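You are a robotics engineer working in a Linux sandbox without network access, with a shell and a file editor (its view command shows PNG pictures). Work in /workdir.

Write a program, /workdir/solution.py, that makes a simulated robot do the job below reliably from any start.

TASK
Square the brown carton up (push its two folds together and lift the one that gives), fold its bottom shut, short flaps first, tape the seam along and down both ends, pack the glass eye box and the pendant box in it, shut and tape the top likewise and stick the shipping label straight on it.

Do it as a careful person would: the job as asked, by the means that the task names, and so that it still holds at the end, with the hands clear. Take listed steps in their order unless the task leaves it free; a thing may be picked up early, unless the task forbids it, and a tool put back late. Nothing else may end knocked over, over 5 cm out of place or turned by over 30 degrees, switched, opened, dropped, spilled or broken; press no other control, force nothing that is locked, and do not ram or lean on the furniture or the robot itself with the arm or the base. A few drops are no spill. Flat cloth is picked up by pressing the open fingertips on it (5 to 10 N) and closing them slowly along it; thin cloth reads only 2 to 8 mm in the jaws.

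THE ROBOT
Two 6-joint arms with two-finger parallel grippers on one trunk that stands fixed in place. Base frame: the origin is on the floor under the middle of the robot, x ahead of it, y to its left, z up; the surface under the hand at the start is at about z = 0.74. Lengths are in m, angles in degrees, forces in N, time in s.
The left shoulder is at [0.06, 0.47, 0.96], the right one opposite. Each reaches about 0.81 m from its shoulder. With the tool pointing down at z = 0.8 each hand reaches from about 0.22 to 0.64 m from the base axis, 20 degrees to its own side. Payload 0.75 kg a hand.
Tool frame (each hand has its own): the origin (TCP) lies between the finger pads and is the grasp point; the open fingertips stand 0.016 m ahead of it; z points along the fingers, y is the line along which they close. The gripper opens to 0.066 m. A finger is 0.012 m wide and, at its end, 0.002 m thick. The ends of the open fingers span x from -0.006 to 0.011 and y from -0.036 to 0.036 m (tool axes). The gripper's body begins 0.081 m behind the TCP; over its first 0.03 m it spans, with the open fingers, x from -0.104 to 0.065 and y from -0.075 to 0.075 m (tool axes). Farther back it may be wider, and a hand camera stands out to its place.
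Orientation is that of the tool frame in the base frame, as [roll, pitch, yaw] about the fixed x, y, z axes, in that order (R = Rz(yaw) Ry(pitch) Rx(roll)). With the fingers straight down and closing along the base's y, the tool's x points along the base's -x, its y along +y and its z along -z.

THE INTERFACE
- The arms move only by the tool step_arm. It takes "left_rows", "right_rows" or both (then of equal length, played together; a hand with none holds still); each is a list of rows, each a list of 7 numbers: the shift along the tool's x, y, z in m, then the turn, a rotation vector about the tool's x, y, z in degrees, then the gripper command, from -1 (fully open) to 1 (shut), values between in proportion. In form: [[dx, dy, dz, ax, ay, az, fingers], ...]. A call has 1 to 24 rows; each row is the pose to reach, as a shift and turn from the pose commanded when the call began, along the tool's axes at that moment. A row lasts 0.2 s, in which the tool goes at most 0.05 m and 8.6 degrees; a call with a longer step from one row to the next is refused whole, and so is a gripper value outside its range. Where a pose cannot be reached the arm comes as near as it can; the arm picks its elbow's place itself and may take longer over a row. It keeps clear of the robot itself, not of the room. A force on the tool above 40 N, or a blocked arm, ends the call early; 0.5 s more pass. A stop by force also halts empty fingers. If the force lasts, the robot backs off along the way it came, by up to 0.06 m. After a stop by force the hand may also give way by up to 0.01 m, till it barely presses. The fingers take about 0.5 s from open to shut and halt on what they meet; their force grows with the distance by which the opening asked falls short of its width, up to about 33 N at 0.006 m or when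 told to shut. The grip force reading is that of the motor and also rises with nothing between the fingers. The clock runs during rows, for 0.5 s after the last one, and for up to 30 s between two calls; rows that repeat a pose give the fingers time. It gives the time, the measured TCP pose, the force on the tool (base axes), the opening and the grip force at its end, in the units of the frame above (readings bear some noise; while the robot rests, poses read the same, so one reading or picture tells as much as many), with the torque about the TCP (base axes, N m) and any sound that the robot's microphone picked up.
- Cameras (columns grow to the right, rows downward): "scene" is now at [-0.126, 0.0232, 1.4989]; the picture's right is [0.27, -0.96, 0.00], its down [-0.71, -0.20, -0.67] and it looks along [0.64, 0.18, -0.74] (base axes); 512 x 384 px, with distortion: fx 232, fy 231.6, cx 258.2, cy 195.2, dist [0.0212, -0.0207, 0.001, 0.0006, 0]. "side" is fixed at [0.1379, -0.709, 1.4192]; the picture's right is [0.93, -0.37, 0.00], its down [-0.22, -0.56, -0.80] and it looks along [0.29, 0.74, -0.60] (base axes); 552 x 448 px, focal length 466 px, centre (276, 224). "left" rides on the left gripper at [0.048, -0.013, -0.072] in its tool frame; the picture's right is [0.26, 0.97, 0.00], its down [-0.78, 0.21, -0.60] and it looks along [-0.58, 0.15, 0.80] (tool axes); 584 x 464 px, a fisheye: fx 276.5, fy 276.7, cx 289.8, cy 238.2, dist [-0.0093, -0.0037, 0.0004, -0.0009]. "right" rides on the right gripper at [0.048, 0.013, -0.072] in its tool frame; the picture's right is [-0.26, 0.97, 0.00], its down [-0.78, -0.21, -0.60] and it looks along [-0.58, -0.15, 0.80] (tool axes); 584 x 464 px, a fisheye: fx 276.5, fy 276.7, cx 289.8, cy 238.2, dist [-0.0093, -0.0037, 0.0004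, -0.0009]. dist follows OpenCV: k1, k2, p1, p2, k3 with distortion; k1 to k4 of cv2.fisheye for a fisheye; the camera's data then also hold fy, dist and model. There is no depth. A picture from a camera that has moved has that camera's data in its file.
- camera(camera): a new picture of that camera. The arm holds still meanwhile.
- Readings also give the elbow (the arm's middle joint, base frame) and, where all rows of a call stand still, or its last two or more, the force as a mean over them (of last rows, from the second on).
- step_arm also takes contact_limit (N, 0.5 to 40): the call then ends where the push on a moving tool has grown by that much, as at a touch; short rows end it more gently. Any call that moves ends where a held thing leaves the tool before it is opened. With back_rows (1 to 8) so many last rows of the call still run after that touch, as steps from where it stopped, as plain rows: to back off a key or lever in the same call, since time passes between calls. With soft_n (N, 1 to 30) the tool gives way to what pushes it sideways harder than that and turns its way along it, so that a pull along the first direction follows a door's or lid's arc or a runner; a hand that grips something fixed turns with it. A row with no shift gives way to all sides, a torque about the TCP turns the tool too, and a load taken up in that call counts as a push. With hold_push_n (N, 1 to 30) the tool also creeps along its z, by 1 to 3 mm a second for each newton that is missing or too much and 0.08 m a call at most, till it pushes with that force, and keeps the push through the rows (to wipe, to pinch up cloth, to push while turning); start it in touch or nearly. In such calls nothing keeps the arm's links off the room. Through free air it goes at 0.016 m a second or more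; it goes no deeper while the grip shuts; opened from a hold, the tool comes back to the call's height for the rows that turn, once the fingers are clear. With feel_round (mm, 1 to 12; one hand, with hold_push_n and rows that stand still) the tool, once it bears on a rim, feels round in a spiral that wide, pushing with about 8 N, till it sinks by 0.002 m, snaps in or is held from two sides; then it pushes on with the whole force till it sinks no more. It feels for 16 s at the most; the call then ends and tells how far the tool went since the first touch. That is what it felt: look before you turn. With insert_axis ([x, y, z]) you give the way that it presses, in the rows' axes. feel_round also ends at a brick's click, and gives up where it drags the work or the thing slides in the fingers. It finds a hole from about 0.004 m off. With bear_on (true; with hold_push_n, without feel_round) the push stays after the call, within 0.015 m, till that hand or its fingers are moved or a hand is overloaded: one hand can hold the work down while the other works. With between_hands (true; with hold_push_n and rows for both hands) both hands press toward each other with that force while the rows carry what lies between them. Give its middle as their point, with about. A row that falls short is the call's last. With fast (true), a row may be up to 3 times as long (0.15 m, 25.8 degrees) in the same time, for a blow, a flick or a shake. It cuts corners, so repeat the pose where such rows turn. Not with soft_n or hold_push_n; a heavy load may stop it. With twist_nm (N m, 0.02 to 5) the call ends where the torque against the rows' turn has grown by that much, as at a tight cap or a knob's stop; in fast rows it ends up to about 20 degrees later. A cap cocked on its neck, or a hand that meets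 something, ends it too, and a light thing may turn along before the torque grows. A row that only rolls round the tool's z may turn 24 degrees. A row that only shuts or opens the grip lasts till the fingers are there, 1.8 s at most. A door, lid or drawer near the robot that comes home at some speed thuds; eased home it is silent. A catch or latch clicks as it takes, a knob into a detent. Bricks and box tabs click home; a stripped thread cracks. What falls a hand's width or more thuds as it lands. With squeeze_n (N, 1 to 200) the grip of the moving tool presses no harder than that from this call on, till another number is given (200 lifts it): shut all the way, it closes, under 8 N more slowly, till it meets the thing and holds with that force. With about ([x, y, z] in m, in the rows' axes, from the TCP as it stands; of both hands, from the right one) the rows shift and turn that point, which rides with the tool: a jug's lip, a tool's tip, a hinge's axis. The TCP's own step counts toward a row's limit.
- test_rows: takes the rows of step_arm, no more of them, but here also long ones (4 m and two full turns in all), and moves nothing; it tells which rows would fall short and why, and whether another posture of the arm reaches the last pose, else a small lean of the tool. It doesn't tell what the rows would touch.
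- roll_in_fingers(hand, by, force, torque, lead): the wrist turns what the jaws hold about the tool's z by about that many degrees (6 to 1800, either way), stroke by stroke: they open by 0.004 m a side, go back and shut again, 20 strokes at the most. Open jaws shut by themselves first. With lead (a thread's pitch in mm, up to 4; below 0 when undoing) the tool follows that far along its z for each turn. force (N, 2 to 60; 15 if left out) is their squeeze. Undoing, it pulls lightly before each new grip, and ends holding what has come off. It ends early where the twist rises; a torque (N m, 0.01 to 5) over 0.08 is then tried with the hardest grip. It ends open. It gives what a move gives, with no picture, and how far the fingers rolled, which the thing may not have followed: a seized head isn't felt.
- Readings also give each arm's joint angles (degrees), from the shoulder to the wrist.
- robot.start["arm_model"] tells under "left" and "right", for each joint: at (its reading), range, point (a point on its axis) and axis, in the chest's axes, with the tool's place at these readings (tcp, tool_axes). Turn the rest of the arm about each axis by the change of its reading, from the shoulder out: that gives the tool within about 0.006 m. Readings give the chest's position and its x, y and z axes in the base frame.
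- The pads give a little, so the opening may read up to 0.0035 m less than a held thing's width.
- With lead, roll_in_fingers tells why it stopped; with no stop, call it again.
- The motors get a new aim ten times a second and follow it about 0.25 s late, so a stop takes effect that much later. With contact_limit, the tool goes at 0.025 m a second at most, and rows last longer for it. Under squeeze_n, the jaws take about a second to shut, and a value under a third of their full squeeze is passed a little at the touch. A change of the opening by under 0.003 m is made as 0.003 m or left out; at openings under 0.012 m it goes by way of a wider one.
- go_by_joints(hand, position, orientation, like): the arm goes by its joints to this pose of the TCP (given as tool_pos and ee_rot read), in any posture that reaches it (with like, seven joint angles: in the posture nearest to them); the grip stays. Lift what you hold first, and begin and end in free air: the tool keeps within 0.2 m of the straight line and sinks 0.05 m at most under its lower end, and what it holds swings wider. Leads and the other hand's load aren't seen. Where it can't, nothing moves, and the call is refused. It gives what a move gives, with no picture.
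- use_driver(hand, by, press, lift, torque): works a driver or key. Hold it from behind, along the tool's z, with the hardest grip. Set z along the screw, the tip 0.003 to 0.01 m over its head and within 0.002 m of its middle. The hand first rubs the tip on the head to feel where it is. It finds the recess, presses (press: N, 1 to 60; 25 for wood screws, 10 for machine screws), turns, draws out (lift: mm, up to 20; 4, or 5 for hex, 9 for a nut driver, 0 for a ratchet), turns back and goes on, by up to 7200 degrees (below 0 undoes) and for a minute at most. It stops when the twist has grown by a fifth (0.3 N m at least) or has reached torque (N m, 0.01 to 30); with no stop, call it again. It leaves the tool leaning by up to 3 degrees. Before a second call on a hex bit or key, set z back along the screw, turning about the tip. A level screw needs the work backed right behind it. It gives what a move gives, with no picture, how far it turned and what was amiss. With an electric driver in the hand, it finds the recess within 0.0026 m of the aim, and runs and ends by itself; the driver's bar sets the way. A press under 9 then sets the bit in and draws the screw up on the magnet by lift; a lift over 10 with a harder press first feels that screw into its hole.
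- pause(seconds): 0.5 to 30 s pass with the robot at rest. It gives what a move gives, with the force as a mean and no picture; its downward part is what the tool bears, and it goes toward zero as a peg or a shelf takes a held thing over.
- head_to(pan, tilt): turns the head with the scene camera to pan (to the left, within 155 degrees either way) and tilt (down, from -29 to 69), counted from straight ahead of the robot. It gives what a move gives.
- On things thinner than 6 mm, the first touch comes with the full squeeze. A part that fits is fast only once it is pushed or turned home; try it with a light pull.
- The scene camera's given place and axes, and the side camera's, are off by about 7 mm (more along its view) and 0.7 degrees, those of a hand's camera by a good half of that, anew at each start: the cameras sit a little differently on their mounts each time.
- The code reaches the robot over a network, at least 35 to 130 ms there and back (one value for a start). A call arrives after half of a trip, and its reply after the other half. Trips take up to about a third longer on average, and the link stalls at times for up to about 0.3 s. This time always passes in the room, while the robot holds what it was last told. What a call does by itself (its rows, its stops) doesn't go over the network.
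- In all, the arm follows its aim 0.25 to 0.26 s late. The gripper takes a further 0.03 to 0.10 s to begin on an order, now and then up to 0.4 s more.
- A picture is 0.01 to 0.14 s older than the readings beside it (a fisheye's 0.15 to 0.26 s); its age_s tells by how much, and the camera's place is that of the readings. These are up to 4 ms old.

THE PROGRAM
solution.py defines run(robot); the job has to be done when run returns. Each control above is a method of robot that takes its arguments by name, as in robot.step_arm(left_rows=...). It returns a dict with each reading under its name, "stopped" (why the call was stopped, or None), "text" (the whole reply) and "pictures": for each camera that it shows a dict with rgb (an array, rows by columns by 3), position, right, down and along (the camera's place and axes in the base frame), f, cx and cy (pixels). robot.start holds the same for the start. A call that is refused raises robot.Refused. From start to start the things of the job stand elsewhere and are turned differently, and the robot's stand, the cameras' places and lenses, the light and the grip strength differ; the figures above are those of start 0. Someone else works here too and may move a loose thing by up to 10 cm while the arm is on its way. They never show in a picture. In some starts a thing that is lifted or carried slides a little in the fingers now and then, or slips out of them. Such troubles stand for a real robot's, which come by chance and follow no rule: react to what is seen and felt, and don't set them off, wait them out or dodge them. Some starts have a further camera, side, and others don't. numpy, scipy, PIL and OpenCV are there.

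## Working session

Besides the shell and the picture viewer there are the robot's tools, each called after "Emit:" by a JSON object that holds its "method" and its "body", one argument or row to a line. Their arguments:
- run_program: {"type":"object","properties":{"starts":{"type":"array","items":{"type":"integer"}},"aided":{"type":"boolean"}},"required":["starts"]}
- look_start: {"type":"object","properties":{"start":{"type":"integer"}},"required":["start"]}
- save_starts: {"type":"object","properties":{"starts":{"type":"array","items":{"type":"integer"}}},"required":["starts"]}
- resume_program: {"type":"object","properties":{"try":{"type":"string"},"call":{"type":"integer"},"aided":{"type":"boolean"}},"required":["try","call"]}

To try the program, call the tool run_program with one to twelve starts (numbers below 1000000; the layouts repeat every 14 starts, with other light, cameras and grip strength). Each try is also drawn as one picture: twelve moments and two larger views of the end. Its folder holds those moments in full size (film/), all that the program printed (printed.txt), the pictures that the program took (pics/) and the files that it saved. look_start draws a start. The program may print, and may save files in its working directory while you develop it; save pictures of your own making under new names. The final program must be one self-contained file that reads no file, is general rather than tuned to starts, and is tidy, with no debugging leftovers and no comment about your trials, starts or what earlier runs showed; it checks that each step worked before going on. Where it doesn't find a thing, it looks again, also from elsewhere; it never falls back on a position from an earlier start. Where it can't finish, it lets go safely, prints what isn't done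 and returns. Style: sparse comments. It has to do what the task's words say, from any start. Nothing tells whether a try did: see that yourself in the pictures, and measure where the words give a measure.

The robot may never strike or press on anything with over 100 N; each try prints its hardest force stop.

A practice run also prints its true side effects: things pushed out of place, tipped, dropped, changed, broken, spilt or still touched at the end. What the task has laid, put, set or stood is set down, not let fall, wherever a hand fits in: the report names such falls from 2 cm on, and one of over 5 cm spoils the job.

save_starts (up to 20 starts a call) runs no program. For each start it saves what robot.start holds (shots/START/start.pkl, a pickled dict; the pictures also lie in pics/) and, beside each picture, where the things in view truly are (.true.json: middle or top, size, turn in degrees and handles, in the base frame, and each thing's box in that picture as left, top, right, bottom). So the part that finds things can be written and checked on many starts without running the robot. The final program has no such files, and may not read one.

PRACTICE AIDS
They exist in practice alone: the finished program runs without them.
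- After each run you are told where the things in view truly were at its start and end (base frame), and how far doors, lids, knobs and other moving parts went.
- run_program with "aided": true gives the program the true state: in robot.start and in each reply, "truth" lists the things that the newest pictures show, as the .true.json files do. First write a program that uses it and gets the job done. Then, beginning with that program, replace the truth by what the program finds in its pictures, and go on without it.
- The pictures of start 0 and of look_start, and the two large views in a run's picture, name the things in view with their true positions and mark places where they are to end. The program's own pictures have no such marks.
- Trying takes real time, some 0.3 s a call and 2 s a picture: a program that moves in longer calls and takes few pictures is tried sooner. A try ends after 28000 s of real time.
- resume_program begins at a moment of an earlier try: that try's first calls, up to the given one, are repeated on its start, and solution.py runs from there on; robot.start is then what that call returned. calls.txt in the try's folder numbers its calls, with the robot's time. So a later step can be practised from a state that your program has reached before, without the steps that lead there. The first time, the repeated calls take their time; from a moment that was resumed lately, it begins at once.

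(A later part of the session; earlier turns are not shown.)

```bash
cd /workdir/src; cat b_rig.py
```

```text
class Arm:
    """One arm: its calibration, the pose aimed at and the command that stands for it."""

    def __init__(self, name):
        self.name = name
        self.cal = np.zeros(15)  # joint offsets, camera turn, camera shift and shoulder shift, in degrees and mm
        self.slack = np.zeros(6)
        self.grip = OPEN
        self.wrist_up = False
        self.sent_is_exact = False

    def read(self, reply):
        key = self.name + '_'
        self.q = np.delete(reply[key + 'joint angles'], 2)
        R = Rotation.from_euler('xyz', reply[key + 'ee_rot'], degrees=True).as_matrix()
        self.reading = np.array(reply[key + 'tool_pos']), R
        self.width = reply[key + 'width']
        self.force = np.array(reply[key + 'ft_force'])

    def true_pose(self):
        p, R = forward(self.name, self.q + self.cal[:6])[:2]
        p0, R0 = forward(self.name, self.q)[:2]
        return self.reading[0] + p - p0 + self.cal[12:] / 1000, R @ R0.T @ self.reading[1]

    def tip(self):
        p, R = self.true_pose()
        return p + R @ TIP

    def aim_here(self):
        self.p, self.R = self.true_pose()
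        self.sent, self.sent_is_exact = self.reading, False

    def joints(self, p, R):
        q = inverse(self.name, p - self.cal[12:] / 1000, R, self.wrist_up)
        return None if q is None else q - self.cal[:6]

    def pose(self, q):
        p, R = forward(self.name, q + self.cal[:6])[:2]
        return p + self.cal[12:] / 1000, R

    def commands(self, path):
        """Leads each pose by what the joints will lose to their weight and friction."""
        last, slack, out = self.joints(self.p, self.R), self.slack, []
        for p, R, grip in path:
            q = self.joints(p, R)
            if joint_margin(q) < 0:
                raise Trouble(f'the {self.name} hand cannot reach {np.round(p, 3)}')
            if last is not None:
                slack = np.clip(slack + np.clip((q - last) / 0.15, -1, 1), -1, 1)
            last = q
            tcp, _, elbow, wrist = forward(self.name, q)
            load = sum(w * np.hypot(*(a - shoulder(self.name))[:2]) for w, a in ((8.8, elbow), (8.8, wrist), (4.9, tcp)))
            lead = slack * [0.18, 0.23 + 0.06 * load, 0.52, 0.27, 0.27, 0.2] - [0, 0.15 + 0.1 * load, 0.5, 0, 0, 0]
            out.append((*forward(self.name, q + lead)[:2], grip, slack))
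        return out

    def give(self, p, force):
        """How far past p the hand must be sent to push there with this force."""
        around = np.cross(Z, p - shoulder(self.name))
        return around * (around @ force) / 125 + force / 2500

    def complete(self, p=None, R=None, grip=None):
        p = self.p if p is None else np.array(p, float)
        R = lean_into_reach(self.name, p - self.cal[12:] / 1000, self.R if R is None else R)
        return p, R, self.grip if grip is None else grip


class Rig:
    """Moves the arms in true base coordinates."""

    def __init__(self, robot):
        self.robot = robot
        self.arms = {name: Arm(name) for name in SIDE}
        self.left, self.right = self.arms['left'], self.arms['right']
        self.heard = ''
        self.take(robot.start)
        for arm in self.arms.values():
            arm.aim_here()

    def take(self, reply):
        for arm in self.arms.values():
            arm.read(reply)
        self.heard += ' '.join(line for line in reply['text'].split('\n') if line.startswith('heard'))
        return reply

    def pause(self, seconds):
        self.take(self.robot.pause(seconds=seconds))

    def by_joints(self, arm, command, like):
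        angles = Rotation.from_matrix(command[1]).as_euler('xyz', degrees=True)
        self.take(self.robot.go_by_joints(hand=arm.name, position=list(command[0]), orientation=list(angles),
                                          like=list(np.insert(like, 2, 0))))
        arm.sent, arm.sent_is_exact = command, True

    def resync(self, hand):
        """After a stop the command is known only roughly; a move by joints sets it anew."""
        arm = self.arms[hand]
        if not arm.sent_is_exact:
            with suppress(self.robot.Refused):
                self.by_joints(arm, arm.sent, arm.q)

    def bend_wrist(self, hand, up):
        """Takes the wrist through its straight pose, which only a move by joints can do."""
        arm = self.arms[hand]
        if arm.wrist_up != up:
            q = np.array([25, -15, 115, 0, 16 if up else -16, 0.0])
            self.travel(**{hand: arm.pose(q)})
            q[4] *= -1
            self.by_joints(arm, forward(hand, q)[:2], q)
            arm.wrist_up, (arm.p, arm.R) = up, arm.pose(q)

    def play(self, paths, **options):
        """Runs lists of (position, orientation, grip), one for each hand that moves."""
        count = max(map(len, paths.values()))
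        paths = {h: [self.arms[h].complete(*pose) for pose in path + path[-1:] * (count - len(path))]
                 for h, path in paths.items()}
        plans = {h: self.arms[h].commands(path) for h, path in paths.items()}
        self.heard = ''
        for first in range(0, count, 24):
            last, rows = min(first + 24, count), {}
            for h, plan in plans.items():
                p0, R0 = self.arms[h].sent
                rows[h + '_rows'] = [[*(R0.T @ (p - p0)), *rotvec(R0.T @ R), float(g)] for p, R, g, _ in plan[first:last]]
            why = self.take(self.robot.step_arm(**rows, **options))['stopped']
            for h, plan in plans.items():
                arm = self.arms[h]
                arm.p, arm.R, arm.grip = paths[h][last - 1]
                arm.sent, arm.slack = plan[last - 1][:2], plan[last - 1][3]
                if why:
                    arm.aim_here()
            if why:
                raise Trouble(why)

    def line(self, step=0.032, swing=6, hold=0, options=None, **targets):
        """Straight moves of one or both hands; parts of a target that are None stay as they are."""
        ends = {h: self.arms[h].complete(*target) for h, target in targets.items()}
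        turns = {h: rotvec(R @ self.arms[h].R.T) for h, (_, R, _) in ends.items()}
        count = 1 + int(max(max(np.linalg.norm(ends[h][0] - self.arms[h].p) / step, np.linalg.norm(turns[h]) / swing, 1)
                            for h in ends))
        times = [*np.arange(1, count + 1) / count, *[1] * hold]
        self.play({h: [(mix(self.arms[h].p, p, t), turn(turns[h] * t) @ self.arms[h].R, grip) for t in times]
                   for h, (p, _, grip) in ends.items()}, **(options or {}))

    def move(self, hand, pose, step=0.032, swing=6, hold=0, **options):
        self.line(step, swing, hold, options, **{hand: pose})

    def shift(self, hand, by, **more):
        self.move(hand, (self.arms[hand].p + by,), **more)

    def grip(self, hold=3, **grips):
        self.line(hold=hold, **{hand: (None, None, grip) for hand, grip in grips.items()})

    def follow(self, hand, path):
        self.move(hand, path[0])
        self.play({hand: path[1:]})

    def settle(self, hand, pose, within=0.002, **more):
        """Moves there and then takes up what error is left."""
        self.move(hand, pose, **more)
        for _ in range(3):
            error = pose[0] - self.arms[hand].true_pose()[0]
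            if np.linalg.norm(error) < within:
                break
            self.shift(hand, 0.8 * error)

    def touch_down(self, hand, within=0.024):
        """Lowers the hand in small steps till it no longer follows; returns the tool's height."""
        arm = self.arms[hand]
        for _ in range(int(within / 0.003)):
            before = arm.tip()[2]
            self.shift(hand, -0.003 * Z)
            if before - arm.tip()[2] < 0.0012 and arm.true_pose()[0][2] - arm.p[2] > 0.002:
                return arm.true_pose()[0][2]
        raise Trouble(f'the {hand} hand found nothing to touch')

    def press(self, hand, pose, depth=0.009):
        """Goes down onto a surface and sinks the aim this far below it, about a newton a millimetre."""
        arm = self.arms[hand]
        self.move(hand, pose, step=0.01)
        for _ in range(2):
            missing = depth - (arm.true_pose()[0][2] - arm.p[2])
            if abs(missing) > 0.0015:
                self.shift(hand, -missing * Z)

    def travel(self, pace=1.0, **targets):
        """Long moves through free air, with the joints turning evenly."""
        ways, count = {}, 1
        for h, target in targets.items():
            self.resync(h)
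            arm = self.arms[h]
            p, R, grip = arm.complete(*target)
            start, end = arm.joints(arm.p, arm.R), arm.joints(p, R)
            if joint_margin(end) < 0:
                raise Trouble(f'the {h} hand cannot reach {np.round(p, 3)}')
            ways[h] = arm.q if start is None else start, end, grip
            poses = [arm.pose(mix(*ways[h][:2], t)) for t in np.linspace(0, 1, 11)]
            for a, b in zip(poses, poses[1:]):
                rows = max(np.linalg.norm(a[0] - b[0]) / 0.035, np.linalg.norm(rotvec(a[1].T @ b[1])) / 6.5)
                count = max(count, 1 + int(max(10 * rows, np.abs(end - ways[h][0]).max() / 9) / pace))
        self.play({h: [(*self.arms[h].pose(mix(start, end, i / count)), grip) for i in range(1, count + 1)]
                   for h, (start, end, grip) in ways.items()})
```

```bash
cd /workdir/src; sed -n 1,300p e_job.py
```

```text
# ---------------------------------------------------------------- the job

PARK = {h: (np.array([0.30, 0.33 * s, 1.05]), tool(-35 * s, 10), OPEN) for h, s in SIDE.items()}
FOLD_SPOT, FOLD_AZ = (0.39, -0.08), -88
TAPE_SPOT, TAPE_AZ = (0.385, -0.075), -45
FLIP_SPOT = (0.41, -0.075)
PACK_SPOT = (0.37, -0.06)
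AJAR = jaws(0.052)
WALL_DIP, TOP_DIP = 37, 75
LABEL_ASIDE = 0.042
PACK_TILT, BOX_BITE, BOX_SQUEEZE = 26, 0.006, 11
ON_WALL, ON_TOP = HALF_LONG + CARD / 2 + ROLLER, CARD / 2 + ROLLER


def both(poses):
    """Turns a list of poses for both hands into a list for each hand."""
    return {hand: [pose[hand] for pose in poses] for hand in SIDE}


class Job:
    def __init__(self, robot):
        self.rig = Rig(robot)
        self.eyes = Eyes(self.rig)
        self.carton = None
        self.things = {}

    def look(self, **flaps):
        self.carton = self.eyes.carton(self.carton.with_flaps(**flaps))
        return self.carton

    def rise(self, *hands, height=1.02):
        arms = [self.rig.arms[h] for h in hands]
        self.rig.line(**{a.name: ([a.p[0], a.p[1] + 0.03 * SIDE[a.name], max(a.p[2], height)],) for a in arms})

    def park(self, *hands):
        for hand in hands:
            self.rig.bend_wrist(hand, up=False)
        self.rig.travel(**{hand: PARK[hand] for hand in hands})

    def room(self, hand, poses, skip=None):
        """The least gap between the hand and the things at these poses; negative if out of reach."""
        arm = self.rig.arms[hand]
        if min(joint_margin(arm.joints(*arm.complete(*pose)[:2])) for pose in poses) < 5:
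            return -1
        points = np.vstack([hand_points(*pose) for pose in poses])
        things = [self.carton] + [thing for name, thing in self.things.items() if name != skip]
        return min(box_distance(points, *panel).min() for panel in [PLATFORM] + [p for t in things for p in t.panels()])

    def survey(self):
        self.park(*SIDE)
        self.carton, self.things = self.eyes.survey()

    # ------------------------------------------------------------ squaring up and turning over

    def square_up(self, push=15):
        rig, carton = self.rig, self.carton
        Q, foot = rot(Z, carton.az), carton.with_shear(90).centre
        foot[2] = TABLE

        ground = dict.fromkeys(SIDE, 0.0)

        def left(u, z, push=0.0, tilt=8):
            p = foot + Q @ [u, -0.008, z + ground['left']]
            return by_tip(p + rig.left.give(p, push * Q[:, 0]), Q @ tool(0, tilt), SHUT)

        def right(u, z, push=0.0):
            """One finger against the edge of the fold and the other just above the upper wall."""
            p, R = foot + Q @ [u, -0.008, z + ground['right']], Q @ rot(Z, 30) @ rot(X, 17) @ tool(180, 0)
            return p + rig.right.give(p, -push * Q[:, 0]) - R @ [-0.0035, 0.033, 0.016], R, OPEN

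        def opened(angle):
            """Both hands on the folds, the carton moving to the right so that the left hand can lean out of its way."""
            along, force = np.interp(angle, (25, 65), (0, 0.09)), np.interp(angle, (18, 40, 60), (push, 5, 3))
            tilt = np.interp(angle, (30, 90), (8, 56))
            return dict(left=left(along - 0.1125, np.interp(tilt, (8, 45, 56), (0.002, 0.008, 0.016)), force, tilt),
                        right=right(along + 0.107 + 0.184 * cos(angle) + 0.004 * sin(angle), 0.184 * sin(angle) - 0.0065, force))

        rig.travel(left=left(-0.125, 0.12), right=right(0.305, 0.12))
        rig.line(left=left(-0.125, 0.025), right=right(0.305, 0.025))
        rig.line(step=0.008, left=left(-0.125, 0.008), right=right(0.305, 0.008))
        ground = {hand: rig.touch_down(hand) - pose(0, 0)[0][2] for hand, pose in (('left', left), ('right', right))}
        rig.line(step=0.008, left=left(-0.122, 0.002), right=right(0.303, 0.001))
        rig.line(step=0.004, left=left(-0.1125, 0.001), right=right(0.291, 0))
        rig.line(step=0.004, left=left(-0.1125, 0.001, 9), right=right(0.291, 0, 9))
        self.eyes.snap('scene', 'p')
        rig.move('right', right(0.29, 0.013, 9), step=0.003)
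        rig.line(step=0.003, hold=2, **opened(6))
        self.eyes.snap('scene', 'p')
        for a, b in ((7, 22), (22, 44), (44, 66), (66, 91)):
            rig.play(both([opened(angle) for angle in np.arange(a, b, 1.5)]))
            self.eyes.snap('scene', 'p')
        rig.touch_down('right')
        self.eyes.snap('scene', 'p')
        rig.shift('left', Q @ [-0.015, 0, 0], step=0.002)
        self.eyes.snap('scene', 'p')
        rig.shift('left', Q @ [-0.03, 0, 0.06])
        rig.shift('left', Q @ [-0.06, 0, 0.08])
        self.carton = replace(carton, centre=carton.centre + 0.09 * Q[:, 0]).with_shear(90)
        self.look()

    def near_flaps(self, carton, grip, bend=0, back=0.0):
        return {h: carton.pinch(name, -bend, 0.05, -18, grip, back, 0.07) for h, name in zip(SIDE, 'LR')}

    def take_near_flaps(self, *hands):
        rig, carton = self.rig, self.carton

        def poses(carton, grip, back=0.0):
            return {h: pose for h, pose in self.near_flaps(carton, grip, back=back).items() if h in hands}

        rig.travel(**poses(replace(carton, centre=carton.centre + 0.12 * Z), AJAR, 0.06))
        rig.line(**poses(carton, AJAR, 0.05))
        rig.line(step=0.01, **poses(carton, AJAR))
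        rig.grip(**dict.fromkeys(hands, SHUT))

    def set_creases(self):
        """Holds the carton folded past square for a while, so that it does not spring back flat."""
        rig = self.rig
        self.take_near_flaps('left')
        self.look()
        rig.shift('right', self.carton.R @ [0.05, 0.004, 0], step=0.006)
        rig.shift('right', self.carton.R @ [0.04, 0.09, 0])
        self.look()
        self.take_near_flaps('right')
        self.look()
        self.carton = carton = replace(self.carton.with_shear(90), centre=self.carton.with_shear(90).centre + 0.008 * Z)
        square = self.near_flaps(carton, SHUT)
        rig.line(step=0.004, **square)

        def folded(shear):
            inward = carton.R[:, 0] * HALF_LONG * (1 - sin(shear))
            return dict(left=(square['left'][0] + inward - 2 * HALF_LONG * cos(shear) * Z,), right=(square['right'][0] - inward,))

        way = [folded(shear) for shear in np.arange(90, 141, 5)]
        rig.play(both(way))
        self.eyes.snap('scene', 'p')
        rig.pause(12)
        rig.play(both(way[::-1]))
        self.look()

    def stand_up(self, spot, az):
        """Turns the end that the hands hold upward."""
        rig, carton = self.rig, self.carton
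        start, way = carton.centre[2], []
        below = WALL / 2 + (2 * CARD if carton.far_end_shut else FLAP)
        for t in np.linspace(0, 1, 5)[1:]:
            height = mix(start, TABLE + HALF_WIDE + 0.02, t)
            way.append(self.near_flaps(replace(carton, centre=np.array([*carton.centre[:2], height])), SHUT))
        for t in np.linspace(0, 1, 25)[1:]:
            pitch = 90 * (1 - t)
            height = TABLE + 0.02 + below * cos(pitch) + HALF_WIDE * sin(pitch)
            now = replace(carton, centre=np.array([*mix(carton.centre[:2], spot, t), height]), pitch=pitch,
                          az=mix(carton.az, az, t))
            way.append(self.near_flaps(now, SHUT, 42 * min(1, 1.5 * t)))
        rig.play(both(way))
        now.centre[2] = TABLE + below - 0.001
        rig.line(step=0.005, **self.near_flaps(now, SHUT, 42))
        rig.line(**self.near_flaps(now, SHUT, 24))
        rig.line(hold=2, **self.near_flaps(now, AJAR, 22))
        self.carton = now
        self.look(L=-21, R=-21)

    def flip(self):
        """Squeezes the end walls between the fingertips and lays the carton down, open end toward the robot."""
        rig, carton = self.rig, self.carton

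        def hands(carton, gap):
            return {h: by_tip(carton.at(-s * (HALF_LONG + CARD / 2 + gap), -0.045, -WALL / 2),
                              carton.R @ rot(X, 45) @ tool(90 - 90 * s, 90), OPEN) for h, s in SIDE.items()}

        for hand in SIDE:
            rig.bend_wrist(hand, up=True)
        rig.travel(**hands(replace(carton, centre=carton.centre + 0.12 * Z), 0.025))
        rig.line(**hands(carton, 0.02))
        rig.line(step=0.006, **hands(carton, -0.012))
        self.eyes.snap('scene', 'p')
        way = [hands(replace(carton, centre=carton.centre + 0.02 * t * Z), -0.012) for t in (0.25, 0.5, 0.75, 1)]
        for t in np.linspace(0, 1, 25)[1:]:
            height = TABLE + 0.02 + (WALL / 2 + FLAP) * cos(90 * t) + HALF_WIDE * sin(90 * t)
            now = replace(carton, centre=np.array([*mix(carton.centre[:2], FLIP_SPOT, t), height]), pitch=-90 * t)
            way.append(hands(now, -0.012))
        rig.play(both(way))
        self.eyes.snap('scene', 'p')
        now.centre[2] = TABLE + HALF_WIDE
        rig.line(step=0.005, **hands(now, -0.012))
        rig.line(step=0.008, **hands(now, 0.025))
        self.rise(*SIDE)
        self.park(*SIDE)
        self.carton = Carton(now.centre, now.az, 90, far_end_shut=True)
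        self.look()

    # ------------------------------------------------------------ folding

    def fold_short_flaps(self):
        rig, carton = self.rig, self.carton

        def hands(carton, left, right, grip, back=0.0):
            return dict(left=carton.pinch('L', left, 0.03, 0, grip, back), right=carton.pinch('R', right, 0.04, 36, grip, back))

        left, right = carton.flaps['L'], carton.flaps['R']
        if carton.far_end_shut:
            rig.travel(**hands(carton, left, right, AJAR, 0.06))
        rig.line(step=0.015, **hands(carton, left, right, AJAR))
        rig.grip(left=SHUT, right=SHUT)
        carton = carton.placed(FOLD_SPOT, FOLD_AZ)
        rig.line(step=0.01, **hands(replace(carton, centre=carton.centre + 0.003 * Z), -28, -22, SHUT))
        rig.line(**hands(replace(carton, centre=carton.centre - 0.002 * Z), -30, -22, SHUT))
        rig.play({'right': [hands(carton, -30, t, SHUT)['right'] for t in (*np.linspace(-22, 46, 14), *np.linspace(46, 22, 6))]})
        rig.grip(hold=2, right=AJAR)
        rig.shift('right', -0.06 * rig.right.R[:, 2])
        self.carton = carton
        carton = self.look(L=-30, R=20)

        def upright(angle):
            rest = (95 - angle) / 75
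            return carton.R @ rot(Y, 15 * rest) @ tool(-90, 1 + 12 * rest)

        rig.move('right', carton.push('R', 22, 0.19, 0.016, rig.right.R, AJAR, 0.04))
        rig.travel(right=carton.push('R', 22, 0.15, 0.016, upright(20), SHUT, 0.04))
        rig.follow('right', [carton.push('R', t, 0.07, 0.016, upright(t)) for t in np.linspace(0, 95, 14)])
        carton = self.look(R=92)
        rig.move('left', carton.pinch('L', -21, 0.03, 0, AJAR), hold=2)
        rig.shift('left', 0.02 * Y - 0.05 * rig.left.R[:, 2])
        R = carton.R @ tool(0, 48)
        rig.move('left', carton.push('L', -21, 0.13, 0.008, R, off=0.03))
        rig.follow('left', [carton.push('L', t, 0.075 - 0.025 * max(0, t / 95), 0.008, R) for t in np.linspace(-42, 95, 18)])
        carton = self.look(L=85)

        # The right hand spreads its fingers over both flaps.
        way = []
        for t in np.linspace(0, 1, 8):
            R = carton.R @ rot(Y, 7 * np.sqrt(abs(sin(180 * t)))) @ tool(-90, 1 + 11 * t)
            way.append(by_tip(carton.at(0.036, 0.016, -0.008) - R[:, 1] * 0.033 * t, R, 1 - 2 * t))
        rig.follow('right', way + way[-1:] * 2)
        rig.shift('left', carton.R @ [-0.04, 0, 0.03])
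        rig.shift('left', carton.R @ [-0.04, 0, 0.04])
        self.look(L=90, R=95)

    def crease(self, hand, name, pinch, angle):
        """Bends a flap in a pinch, which leaves the light carton where it is, and lets it go at rest."""
        rig, start = self.rig, self.carton.flaps[name]
        rig.travel(**{hand: pinch(start, AJAR, 0.05)})
        rig.move(hand, pinch(start, AJAR), step=0.012)
        rig.grip(**{hand: SHUT})
        way = (*np.arange(start, angle, 4.5), *[angle] * 4, *np.arange(angle, 0.55 * angle, -5))
        rig.play({hand: [pinch(t, SHUT) for t in way]})
        rig.move(hand, pinch(angle / 2, AJAR), hold=2)
        rig.move(hand, pinch(angle / 2, AJAR, 0.055))
        return self.look(**{name: angle / 2})

    def fold_long_flaps(self):
        rig, carton = self.rig, self.carton
        carton = self.crease('left', 'F', lambda t, grip, back=0.0: carton.pinch('F', t, -0.089, 70, grip, back, 0.07), 78)

        def near(angle):
            rest = (90 - angle) / 90
            return carton.R @ rot(X, 8 * rest) @ tool(0, 42 + 8 * rest)

        rig.travel(left=carton.push('F', 18, 0.075, -0.135, near(18), AJAR))
        rig.follow('left', [carton.push('F', t, 0.07, -0.075, near(t)) for t in np.linspace(18, 98, 14)])
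        carton = self.look(F=90)

        def far_pinch(angle, grip, back=0.0):
            p, R, _ = carton.pinch('K', angle, 0.076, -9, grip, back, 0.078)
            return p, R @ rot(Z, 180), grip

        rig.move('right', by_tip(carton.at(0.035, 0.016, 0.03), carton.R @ rot(Y, 12) @ tool(-90, 8), SHUT), step=0.015)
        rig.move('right', by_tip(carton.at(0.08, 0.02, 0.125), carton.R @ rot(Y, 25) @ tool(-110, 0)))
        carton = self.crease('right', 'K', far_pinch, 57)

        def far(angle):
            rest = (90 - angle) / 90
            return carton.R @ rot(X, -14 * rest) @ tool(180, 22 + 16 * rest)

        rig.move('right', carton.push('K', 8, 0.135, 0.075, far(8), AJAR))
        rig.follow('right', [carton.push('K', t, 0.075 - 0.012 * t / 90, 0.066, far(t)) for t in np.linspace(8, 97, 16)])
        carton = self.look(K=90)

        # The right hand spreads its fingers over the seam, and the left one takes its place.
        way = []
        for t in np.linspace(0, 1, 8):
            R = carton.R @ rot(X, -8 * np.sqrt(abs(sin(180 * t)))) @ tool(180, 22 + 13 * t)
            way.append(by_tip(carton.at(0.07, 0.033, -0.005) + R[:, 1] * 0.033 * t, R, 1 - 2 * t))
        rig.follow('right', way + way[-1:] * 2)
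        self.seat()

    # ------------------------------------------------------------ turning the shut carton

    def holder(self, height, tilt=5):
        """The open left hand astride the seam."""
        return by_tip(self.carton.at(-0.074, 0, height), self.carton.R @ tool(40, tilt), OPEN)

    def seat(self):
        rig = self.rig
        rig.move('left', (rig.left.true_pose()[0] + 0.018 * Z,))
        self.look()
        rig.move('left', self.holder(0.018))
        rig.press('left', self.holder(-0.004), 0.011)

    def drag(self, spot, az, force):
```

```bash
cd /workdir/src; sed -n 300,600p e_job.py
```

```text
    def drag(self, spot, az, force):
        """Takes the carton along between both hands."""
        rig, carton = self.rig, self.carton
        goal = carton.placed(spot, az)
        count = 1 + int(max(abs(az - carton.az) / 3.5, np.linalg.norm(goal.centre - carton.centre) / 0.008))
        way = []
        for t in [*np.arange(1, count + 1) / count, 1, 1]:
            Q, poses = rot(Z, t * (az - carton.az)), {}
            for hand, arm in rig.arms.items():
                offset = Q @ (arm.p - carton.centre)
                p = mix(carton.centre, goal.centre, t) + offset
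                motion = goal.centre - carton.centre + np.radians(az - carton.az) * np.cross(Z, offset)
                poses[hand] = p + arm.give(p, min(1, t * count / 3) * force * unit(motion)), Q @ arm.R
            way.append(poses)
        rig.play(both(way))
        self.carton = goal
        return self.look()

    def to_tape_spot(self):
        rig = self.rig
        rig.shift('right', self.carton.R @ [0.02, 0, 0.05])
        rig.travel(right=self.carton.on_wall(90, -0.06, 0.025, 0.07))
        rig.move('right', self.carton.on_wall(90, -0.06, 0.02))
        rig.move('right', self.carton.on_wall(90, -0.06, 0), step=0.01)
        for _ in range(3):
            if self.drag(TAPE_SPOT, TAPE_AZ, 4).az > TAPE_AZ - 3:
                break
            rig.line(left=(rig.left.true_pose()[0] - 0.011 * Z,), right=self.carton.on_wall(90, -0.06, 0))
        rig.line(left=(rig.left.true_pose()[0] - 0.011 * Z,), right=self.carton.on_wall(90, -0.06, 0.02))
        rig.shift('right', 0.07 * Z)
        self.look()

    def slide_to(self, spot, az):
        """Turns the taped carton in strokes, its corners between the open hands."""
        rig = self.rig

        def hands(carton, toward, gap, lift=0.0, squeeze=0.0):
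            poses = {}
            for hand, side in (('left', toward), ('right', toward + 180)):
                p, R, grip = carton.on_corner(side, gap, lift)
                poses[hand] = p + rig.arms[hand].give(p, squeeze * carton.R @ rot(Z, side) @ X), R, grip
            return poses

        for _ in range(6):
            carton = self.carton
            todo = az - carton.az
            if abs(todo) < 3 and np.linalg.norm(carton.centre[:2] - spot) < 0.012:
                break
            facing = wrap(carton.az + 45, 90, -79 - 4 * np.sign(todo))
            toward, stroke = facing - carton.az, np.clip(facing + todo, -128, -30) - facing
            rig.travel(**hands(replace(carton, az=-135), 45, 0.04, 0.07))
            rig.travel(**hands(carton, toward, 0.025, 0.06))
            rig.line(**hands(carton, toward, 0.02))
            rig.line(step=0.008, **hands(carton, toward, 0, squeeze=5))
            count = 2 + int(max(abs(stroke) / 3.5, np.linalg.norm(carton.centre[:2] - spot) / 0.008))
            way = [carton.placed(mix(carton.centre[:2], spot, t), carton.az + t * stroke) for t in np.linspace(0, 1, count)]
            rig.play(both([hands(now, toward, 0, squeeze=5) for now in way + way[-1:]]))
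            rig.line(step=0.012, **hands(way[-1], toward, 0.02))
            rig.line(**hands(way[-1], toward, 0.025, 0.06))
            self.carton = way[-1]
            self.look()
        self.carton.az = wrap(self.carton.az, 180, -70)

    def half_turn(self):
        self.slide_to(TAPE_SPOT, TAPE_AZ - 180)
        self.rise('right')
        self.park('right')
        self.rig.travel(left=self.holder(0.03))
        self.seat()

    # ------------------------------------------------------------ taping

    def gun_grasp(self, gun, lift=0.0, grip=None):
        p = gun.at(*GUN_GRIP)
        tilts = [t for t in range(26, -1, -2) if all(
            (q := self.rig.right.joints(p + z * Z, tool(gun.yaw, t))) is not None and q[4] > 12 for z in (0, 0.1))]
        if not tilts:
            raise Trouble('the tape gun is out of reach')
        return p + lift * Z, tool(gun.yaw, tilts[0]), grip

    def take_gun(self):
        rig, gun = self.rig, self.things['gun']
        self.rise('right')
        rig.travel(right=self.gun_grasp(gun, 0.14, AJAR))
        gun = self.things['gun'] = self.eyes.gun(gun)
        rig.settle('right', self.gun_grasp(gun, 0.04))
        rig.settle('right', self.gun_grasp(gun), step=0.01)
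        rig.grip(hold=4, right=SHUT)
        rig.shift('right', 0.04 * Z, step=0.008)
        rig.shift('right', [-0.03, 0, 0.24], step=0.025)
        self.check_gun()

    def check_gun(self):
        if self.rig.right.width < 0.012:
            raise Trouble('the tape gun slipped out of the hand')

    def put_gun_back(self):
        rig, gun = self.rig, self.things['gun']
        rig.travel(pace=0.5, right=self.gun_grasp(gun, 0.28))
        rig.move('right', self.gun_grasp(gun, 0.07))
        rig.settle('right', self.gun_grasp(gun), step=0.01)
        rig.grip(hold=2, right=AJAR)
        rig.shift('right', 0.14 * Z)

    def roller(self, u, w, dip):
        """The right hand's pose with the roller's axle at (u, w) over the seam and the gun dipping by `dip`."""
        R = self.carton.R @ rot(Y, 180 - dip) @ rot(X, 90) @ GUN_IN_HAND.T
        sag = mix(self.sag[WALL_DIP], self.sag[TOP_DIP], (dip - WALL_DIP) / (TOP_DIP - WALL_DIP))
        return self.carton.at(u, 0, w) - R @ self.nose - sag, R, SHUT

    def roll(self, *corners, step=0.008):
        way = []
        for a, b in zip((self.corner, *corners), corners):
            count = 1 + int(max(np.hypot(a[0] - b[0], a[1] - b[1]) / step, abs(a[2] - b[2]) / 2.5))
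            way += [self.roller(*mix(a, b, i / count)) for i in range(1, count + 1)]
        self.corner = corners[-1]
        self.rig.play({'right': way})
        self.check_gun()

    def weigh_gun(self):
        """Notes how far the roller hangs off its aim."""
        arm = self.rig.right
        p, R = arm.true_pose()
        self.sag[self.corner[2]] = p - arm.p + (R - arm.R) @ self.nose
        self.roll(self.corner)

    def bring_gun(self):
        rig = self.rig
        self.nose, self.sag = ROLLER_IN_HAND, dict.fromkeys((WALL_DIP, TOP_DIP), -0.012 * Z)
        self.corner = (0.12, 0.08, TOP_DIP)
        rig.travel(pace=0.5, right=self.roller(*self.corner))
        self.roll((0.09, 0.05, TOP_DIP))
        self.look()
        p, R = rig.right.true_pose()
        self.nose = R.T @ (self.eyes.roller(self.carton, p + R @ self.nose) - p)
        self.weigh_gun()
        self.roll((ON_WALL + 0.035, 0.04, 50), (ON_WALL + 0.025, -0.03, WALL_DIP), step=0.014)

    def lay_tape(self, start=-0.034):
        """Rolls a strip up the right end wall and along the seam to past its middle."""
        rig, pressed = self.rig, ON_WALL - 0.026
        for w in np.arange(start, start + 0.014, 0.004):
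            self.roll((ON_WALL + 0.012, w - 0.008, WALL_DIP), (ON_WALL + 0.005, w, WALL_DIP), step=0.012)
            self.weigh_gun()
            self.roll((pressed, w, WALL_DIP), step=0.012)
            self.peek('press')
            if 'rip' in rig.heard:
                break
        else:
            raise Trouble('the tape did not take on the end wall')
        self.roll((pressed, 0.004, WALL_DIP), (pressed, ON_TOP + 0.008, 45), step=0.005)
        self.peek('hop')
        self.roll((pressed, ON_TOP - 0.011, 55), step=0.005)
        self.peek('down')
        self.roll((pressed - 0.015, ON_TOP - 0.013, TOP_DIP), (0.025, ON_TOP - 0.013, TOP_DIP))
        self.peek('top')
        rig.shift('left', self.carton.R @ [-0.01, 0, 0.03])
        rig.shift('left', self.carton.R @ [-0.12, 0, 0.06])
        self.roll((-0.03, ON_TOP - 0.013, TOP_DIP))
        self.peek('end')
        self.roll((-0.03, 0.05, TOP_DIP), (0.10, 0.06, TOP_DIP), step=0.012)
        if 'snap' not in rig.heard:
            raise Trouble('the tape did not tear off')
        self.roll((0.16, 0.11, 60), step=0.014)

    # ------------------------------------------------------------ packing

    def pick_box(self, name):
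        """Takes a box across its width, leaning the hand away from whatever stands close by."""
        rig, box = self.rig, self.things[name]

        def grasp(way, lift=0.0):
            flip, lean, tilt, along = way
            Q = rot(Z, box.yaw + flip) @ rot(X, lean)
            p = box.at(0, 0, box.size[2] - BOX_BITE) + along * Q[:, 0] + 0.004 * sin(lean) * Q[:, 1]
            return p + lift * Z + min(lift, 0.03) * (Q[:, 2] - Z), Q @ tool(0, tilt), OPEN

        def merit(way):
            room = self.room('left', [grasp(way, z) for z in (0, 0.02, 0.04, 0.07, 0.11, 0.16, 0.22)], name)
            return min(room, 0.014) - 0.0003 * abs(way[1]) - 0.0003 * abs(way[2] - PACK_TILT) - 0.1 * abs(way[3] - 0.008)

        way = max(product((0, 180), (-14, -7, 0, 7, 14), (18, PACK_TILT, 34), (-0.008, 0.008)), key=merit)
        self.eyes.note(way, merit(way))
        rig.travel(left=grasp(way, 0.22))
        rig.move('left', grasp(way, 0.07))
        box = self.things[name] = self.eyes.box(name, box)
        rig.settle('left', grasp(way, 0.035))
        rig.settle('left', grasp(way), step=0.008)
        rig.move('left', (None, None, SHUT), hold=7, squeeze_n=BOX_SQUEEZE)
        rig.shift('left', 0.03 * Z, step=0.008)
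        rig.shift('left', 0.19 * Z, step=0.025)
        return way[3]

    def pack(self, name, slot, lean):
        rig, height = self.rig, self.things[name].size[2] - BOX_BITE
        along = self.pick_box(name)
        carton, ahead = self.look(), min(0.015, along + 0.017)

        def inside(lift, ahead):
            R = carton.R @ rot(Y, -lean) @ tool(90, PACK_TILT)
            return carton.at(slot, ahead, height + lift - WALL + 0.027 * sin(lean)), R

        rig.travel(left=(carton.at(-0.04, along, 0.17), carton.R @ tool(90, PACK_TILT)))
        rig.settle('left', inside(0.2, along))
        rig.move('left', inside(0.15, along), step=0.012)
        rig.move('left', inside(0.13, ahead), step=0.012)
        self.look()
        rig.move('left', inside(0.02, ahead), step=0.012)
        rig.move('left', inside(0.002, ahead), step=0.005)
        self.look()
        rig.grip(left=OPEN)
        self.look()
        rig.move('left', inside(0.14, ahead), step=0.015)
        rig.move('left', (carton.at(-0.06, 0, 0.16), carton.R @ tool(90, PACK_TILT)), squeeze_n=200)
        del self.things[name]
        self.look()

    def clear_of_flaps(self):
        self.rig.line(**{h: (arm.p - 0.06 * arm.R[:, 2] - 0.02 * X + 0.01 * SIDE[h] * Y,) for h, arm in self.rig.arms.items()})
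        self.park(*SIDE)
        self.look()

    # ------------------------------------------------------------ labelling

    def take_label(self):
        """Pinches the end of the label that sticks out of the feeder and peels it off."""
        rig, feeder = self.rig, self.things['feeder']

        def pinch(back, lift, grip=jaws(0.022)):
            return feeder.at(-LABEL[0] / 2 - back, 0, LABEL[2] + lift), tool(feeder.yaw, 73, -90), grip

        self.rise('right')
        self.park(*SIDE)
        feeder = self.things['feeder'] = self.eyes.feeder(feeder)
        rig.bend_wrist('left', up=True)
        rig.travel(left=pinch(0.04, 0.12))
        rig.settle('left', pinch(0.035, 0.007))
        rig.settle('left', pinch(0.001, 0.004), step=0.006)
        rig.grip(hold=4, left=SHUT)
        rig.move('left', pinch(0.006, 0.02, SHUT), step=0.005)
        rig.move('left', pinch(0.04, 0.05, SHUT), step=0.008)
        rig.move('left', pinch(0.07, 0.15, SHUT), step=0.012)

    def stick_label(self):
        """Lays the label along the far flap, free end first, and presses it down all over."""
        rig, carton, length = self.rig, self.look(), LABEL[0]

        def holding(height, grip=SHUT, back=0.0):
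            u = length / 2 - np.sqrt(length ** 2 - min(height, 0.06) ** 2) - back
            tilt = 62 if grip != SHUT else np.interp(height, (0.008, 0.04), (62, 73))
            return carton.at(u, LABEL_ASIDE, height + 0.002), carton.R @ tool(0, tilt, -90), grip

        def pressing(u, height, aside=0.0):
            return by_tip(carton.at(u, LABEL_ASIDE + aside, height), carton.R @ tool(90, 10), jaws(0.022))

        rig.travel(left=holding(0.13))
        rig.settle('left', holding(0.07))
        rig.play({'left': [holding(height) for height in np.linspace(0.07, 0.01, 15)]})
        rig.travel(right=pressing(0.032, 0.06))
        rig.move('right', pressing(0.032, 0.015))
        rig.press('right', pressing(0.032, -0.003), 0.007)
        ajar = jaws(0.014)
        rig.grip(left=ajar)
        rig.move('left', holding(0.014, ajar, 0.02), step=0.004)
        rig.move('left', holding(0.03, ajar, 0.05), step=0.008)
        rig.move('left', holding(0.16, ajar, 0.07))
        self.park('left')
        depth = (rig.right.p - pressing(0, 0)[0])[2]
        spots = [(u, aside) for aside in (0, -0.028, 0.028) for u in (0.034, 0, -0.034)]
        rig.play({'right': [pressing(u, height, aside) for u, aside in spots
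                            for height in (0.012, 0.012, 0.002, depth, depth, depth, 0.002, 0.012)]})
        self.rise('right')
        self.park('right')
        self.look()

    def steps(self):
        def shut_and_tape(end):
            piece = [self.take_gun, self.bring_gun, self.lay_tape, self.put_gun_back]
            return [(f'folding the {end} shut', step) for step in (self.fold_short_flaps, self.fold_long_flaps)] + [
                (f'taping the {end}', step) for step in (self.to_tape_spot, *piece, self.half_turn, *piece)]

        return [('squaring the carton up', self.survey),
                ('squaring the carton up', self.square_up),
                ('squaring the carton up', self.set_creases),
                ('folding the bottom shut', lambda: self.stand_up(FOLD_SPOT, FOLD_AZ)),
                *shut_and_tape('bottom'),
                ('packing the boxes', lambda: (self.slide_to(TAPE_SPOT, -90), self.park(*SIDE))),
                ('packing the boxes', self.flip),
                ('packing the boxes', lambda: (self.take_near_flaps(*SIDE), self.stand_up(PACK_SPOT, -90), self.clear_of_flaps())),
                ('packing the boxes', lambda: self.pack('glass eye box', 0.04, 16)),
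                ('packing the boxes', lambda: self.pack('pendant box', -0.03, 0)),
                *shut_and_tape('top'),
                ('sticking the label on', self.take_label),
                ('sticking the label on', self.stick_label)]
```

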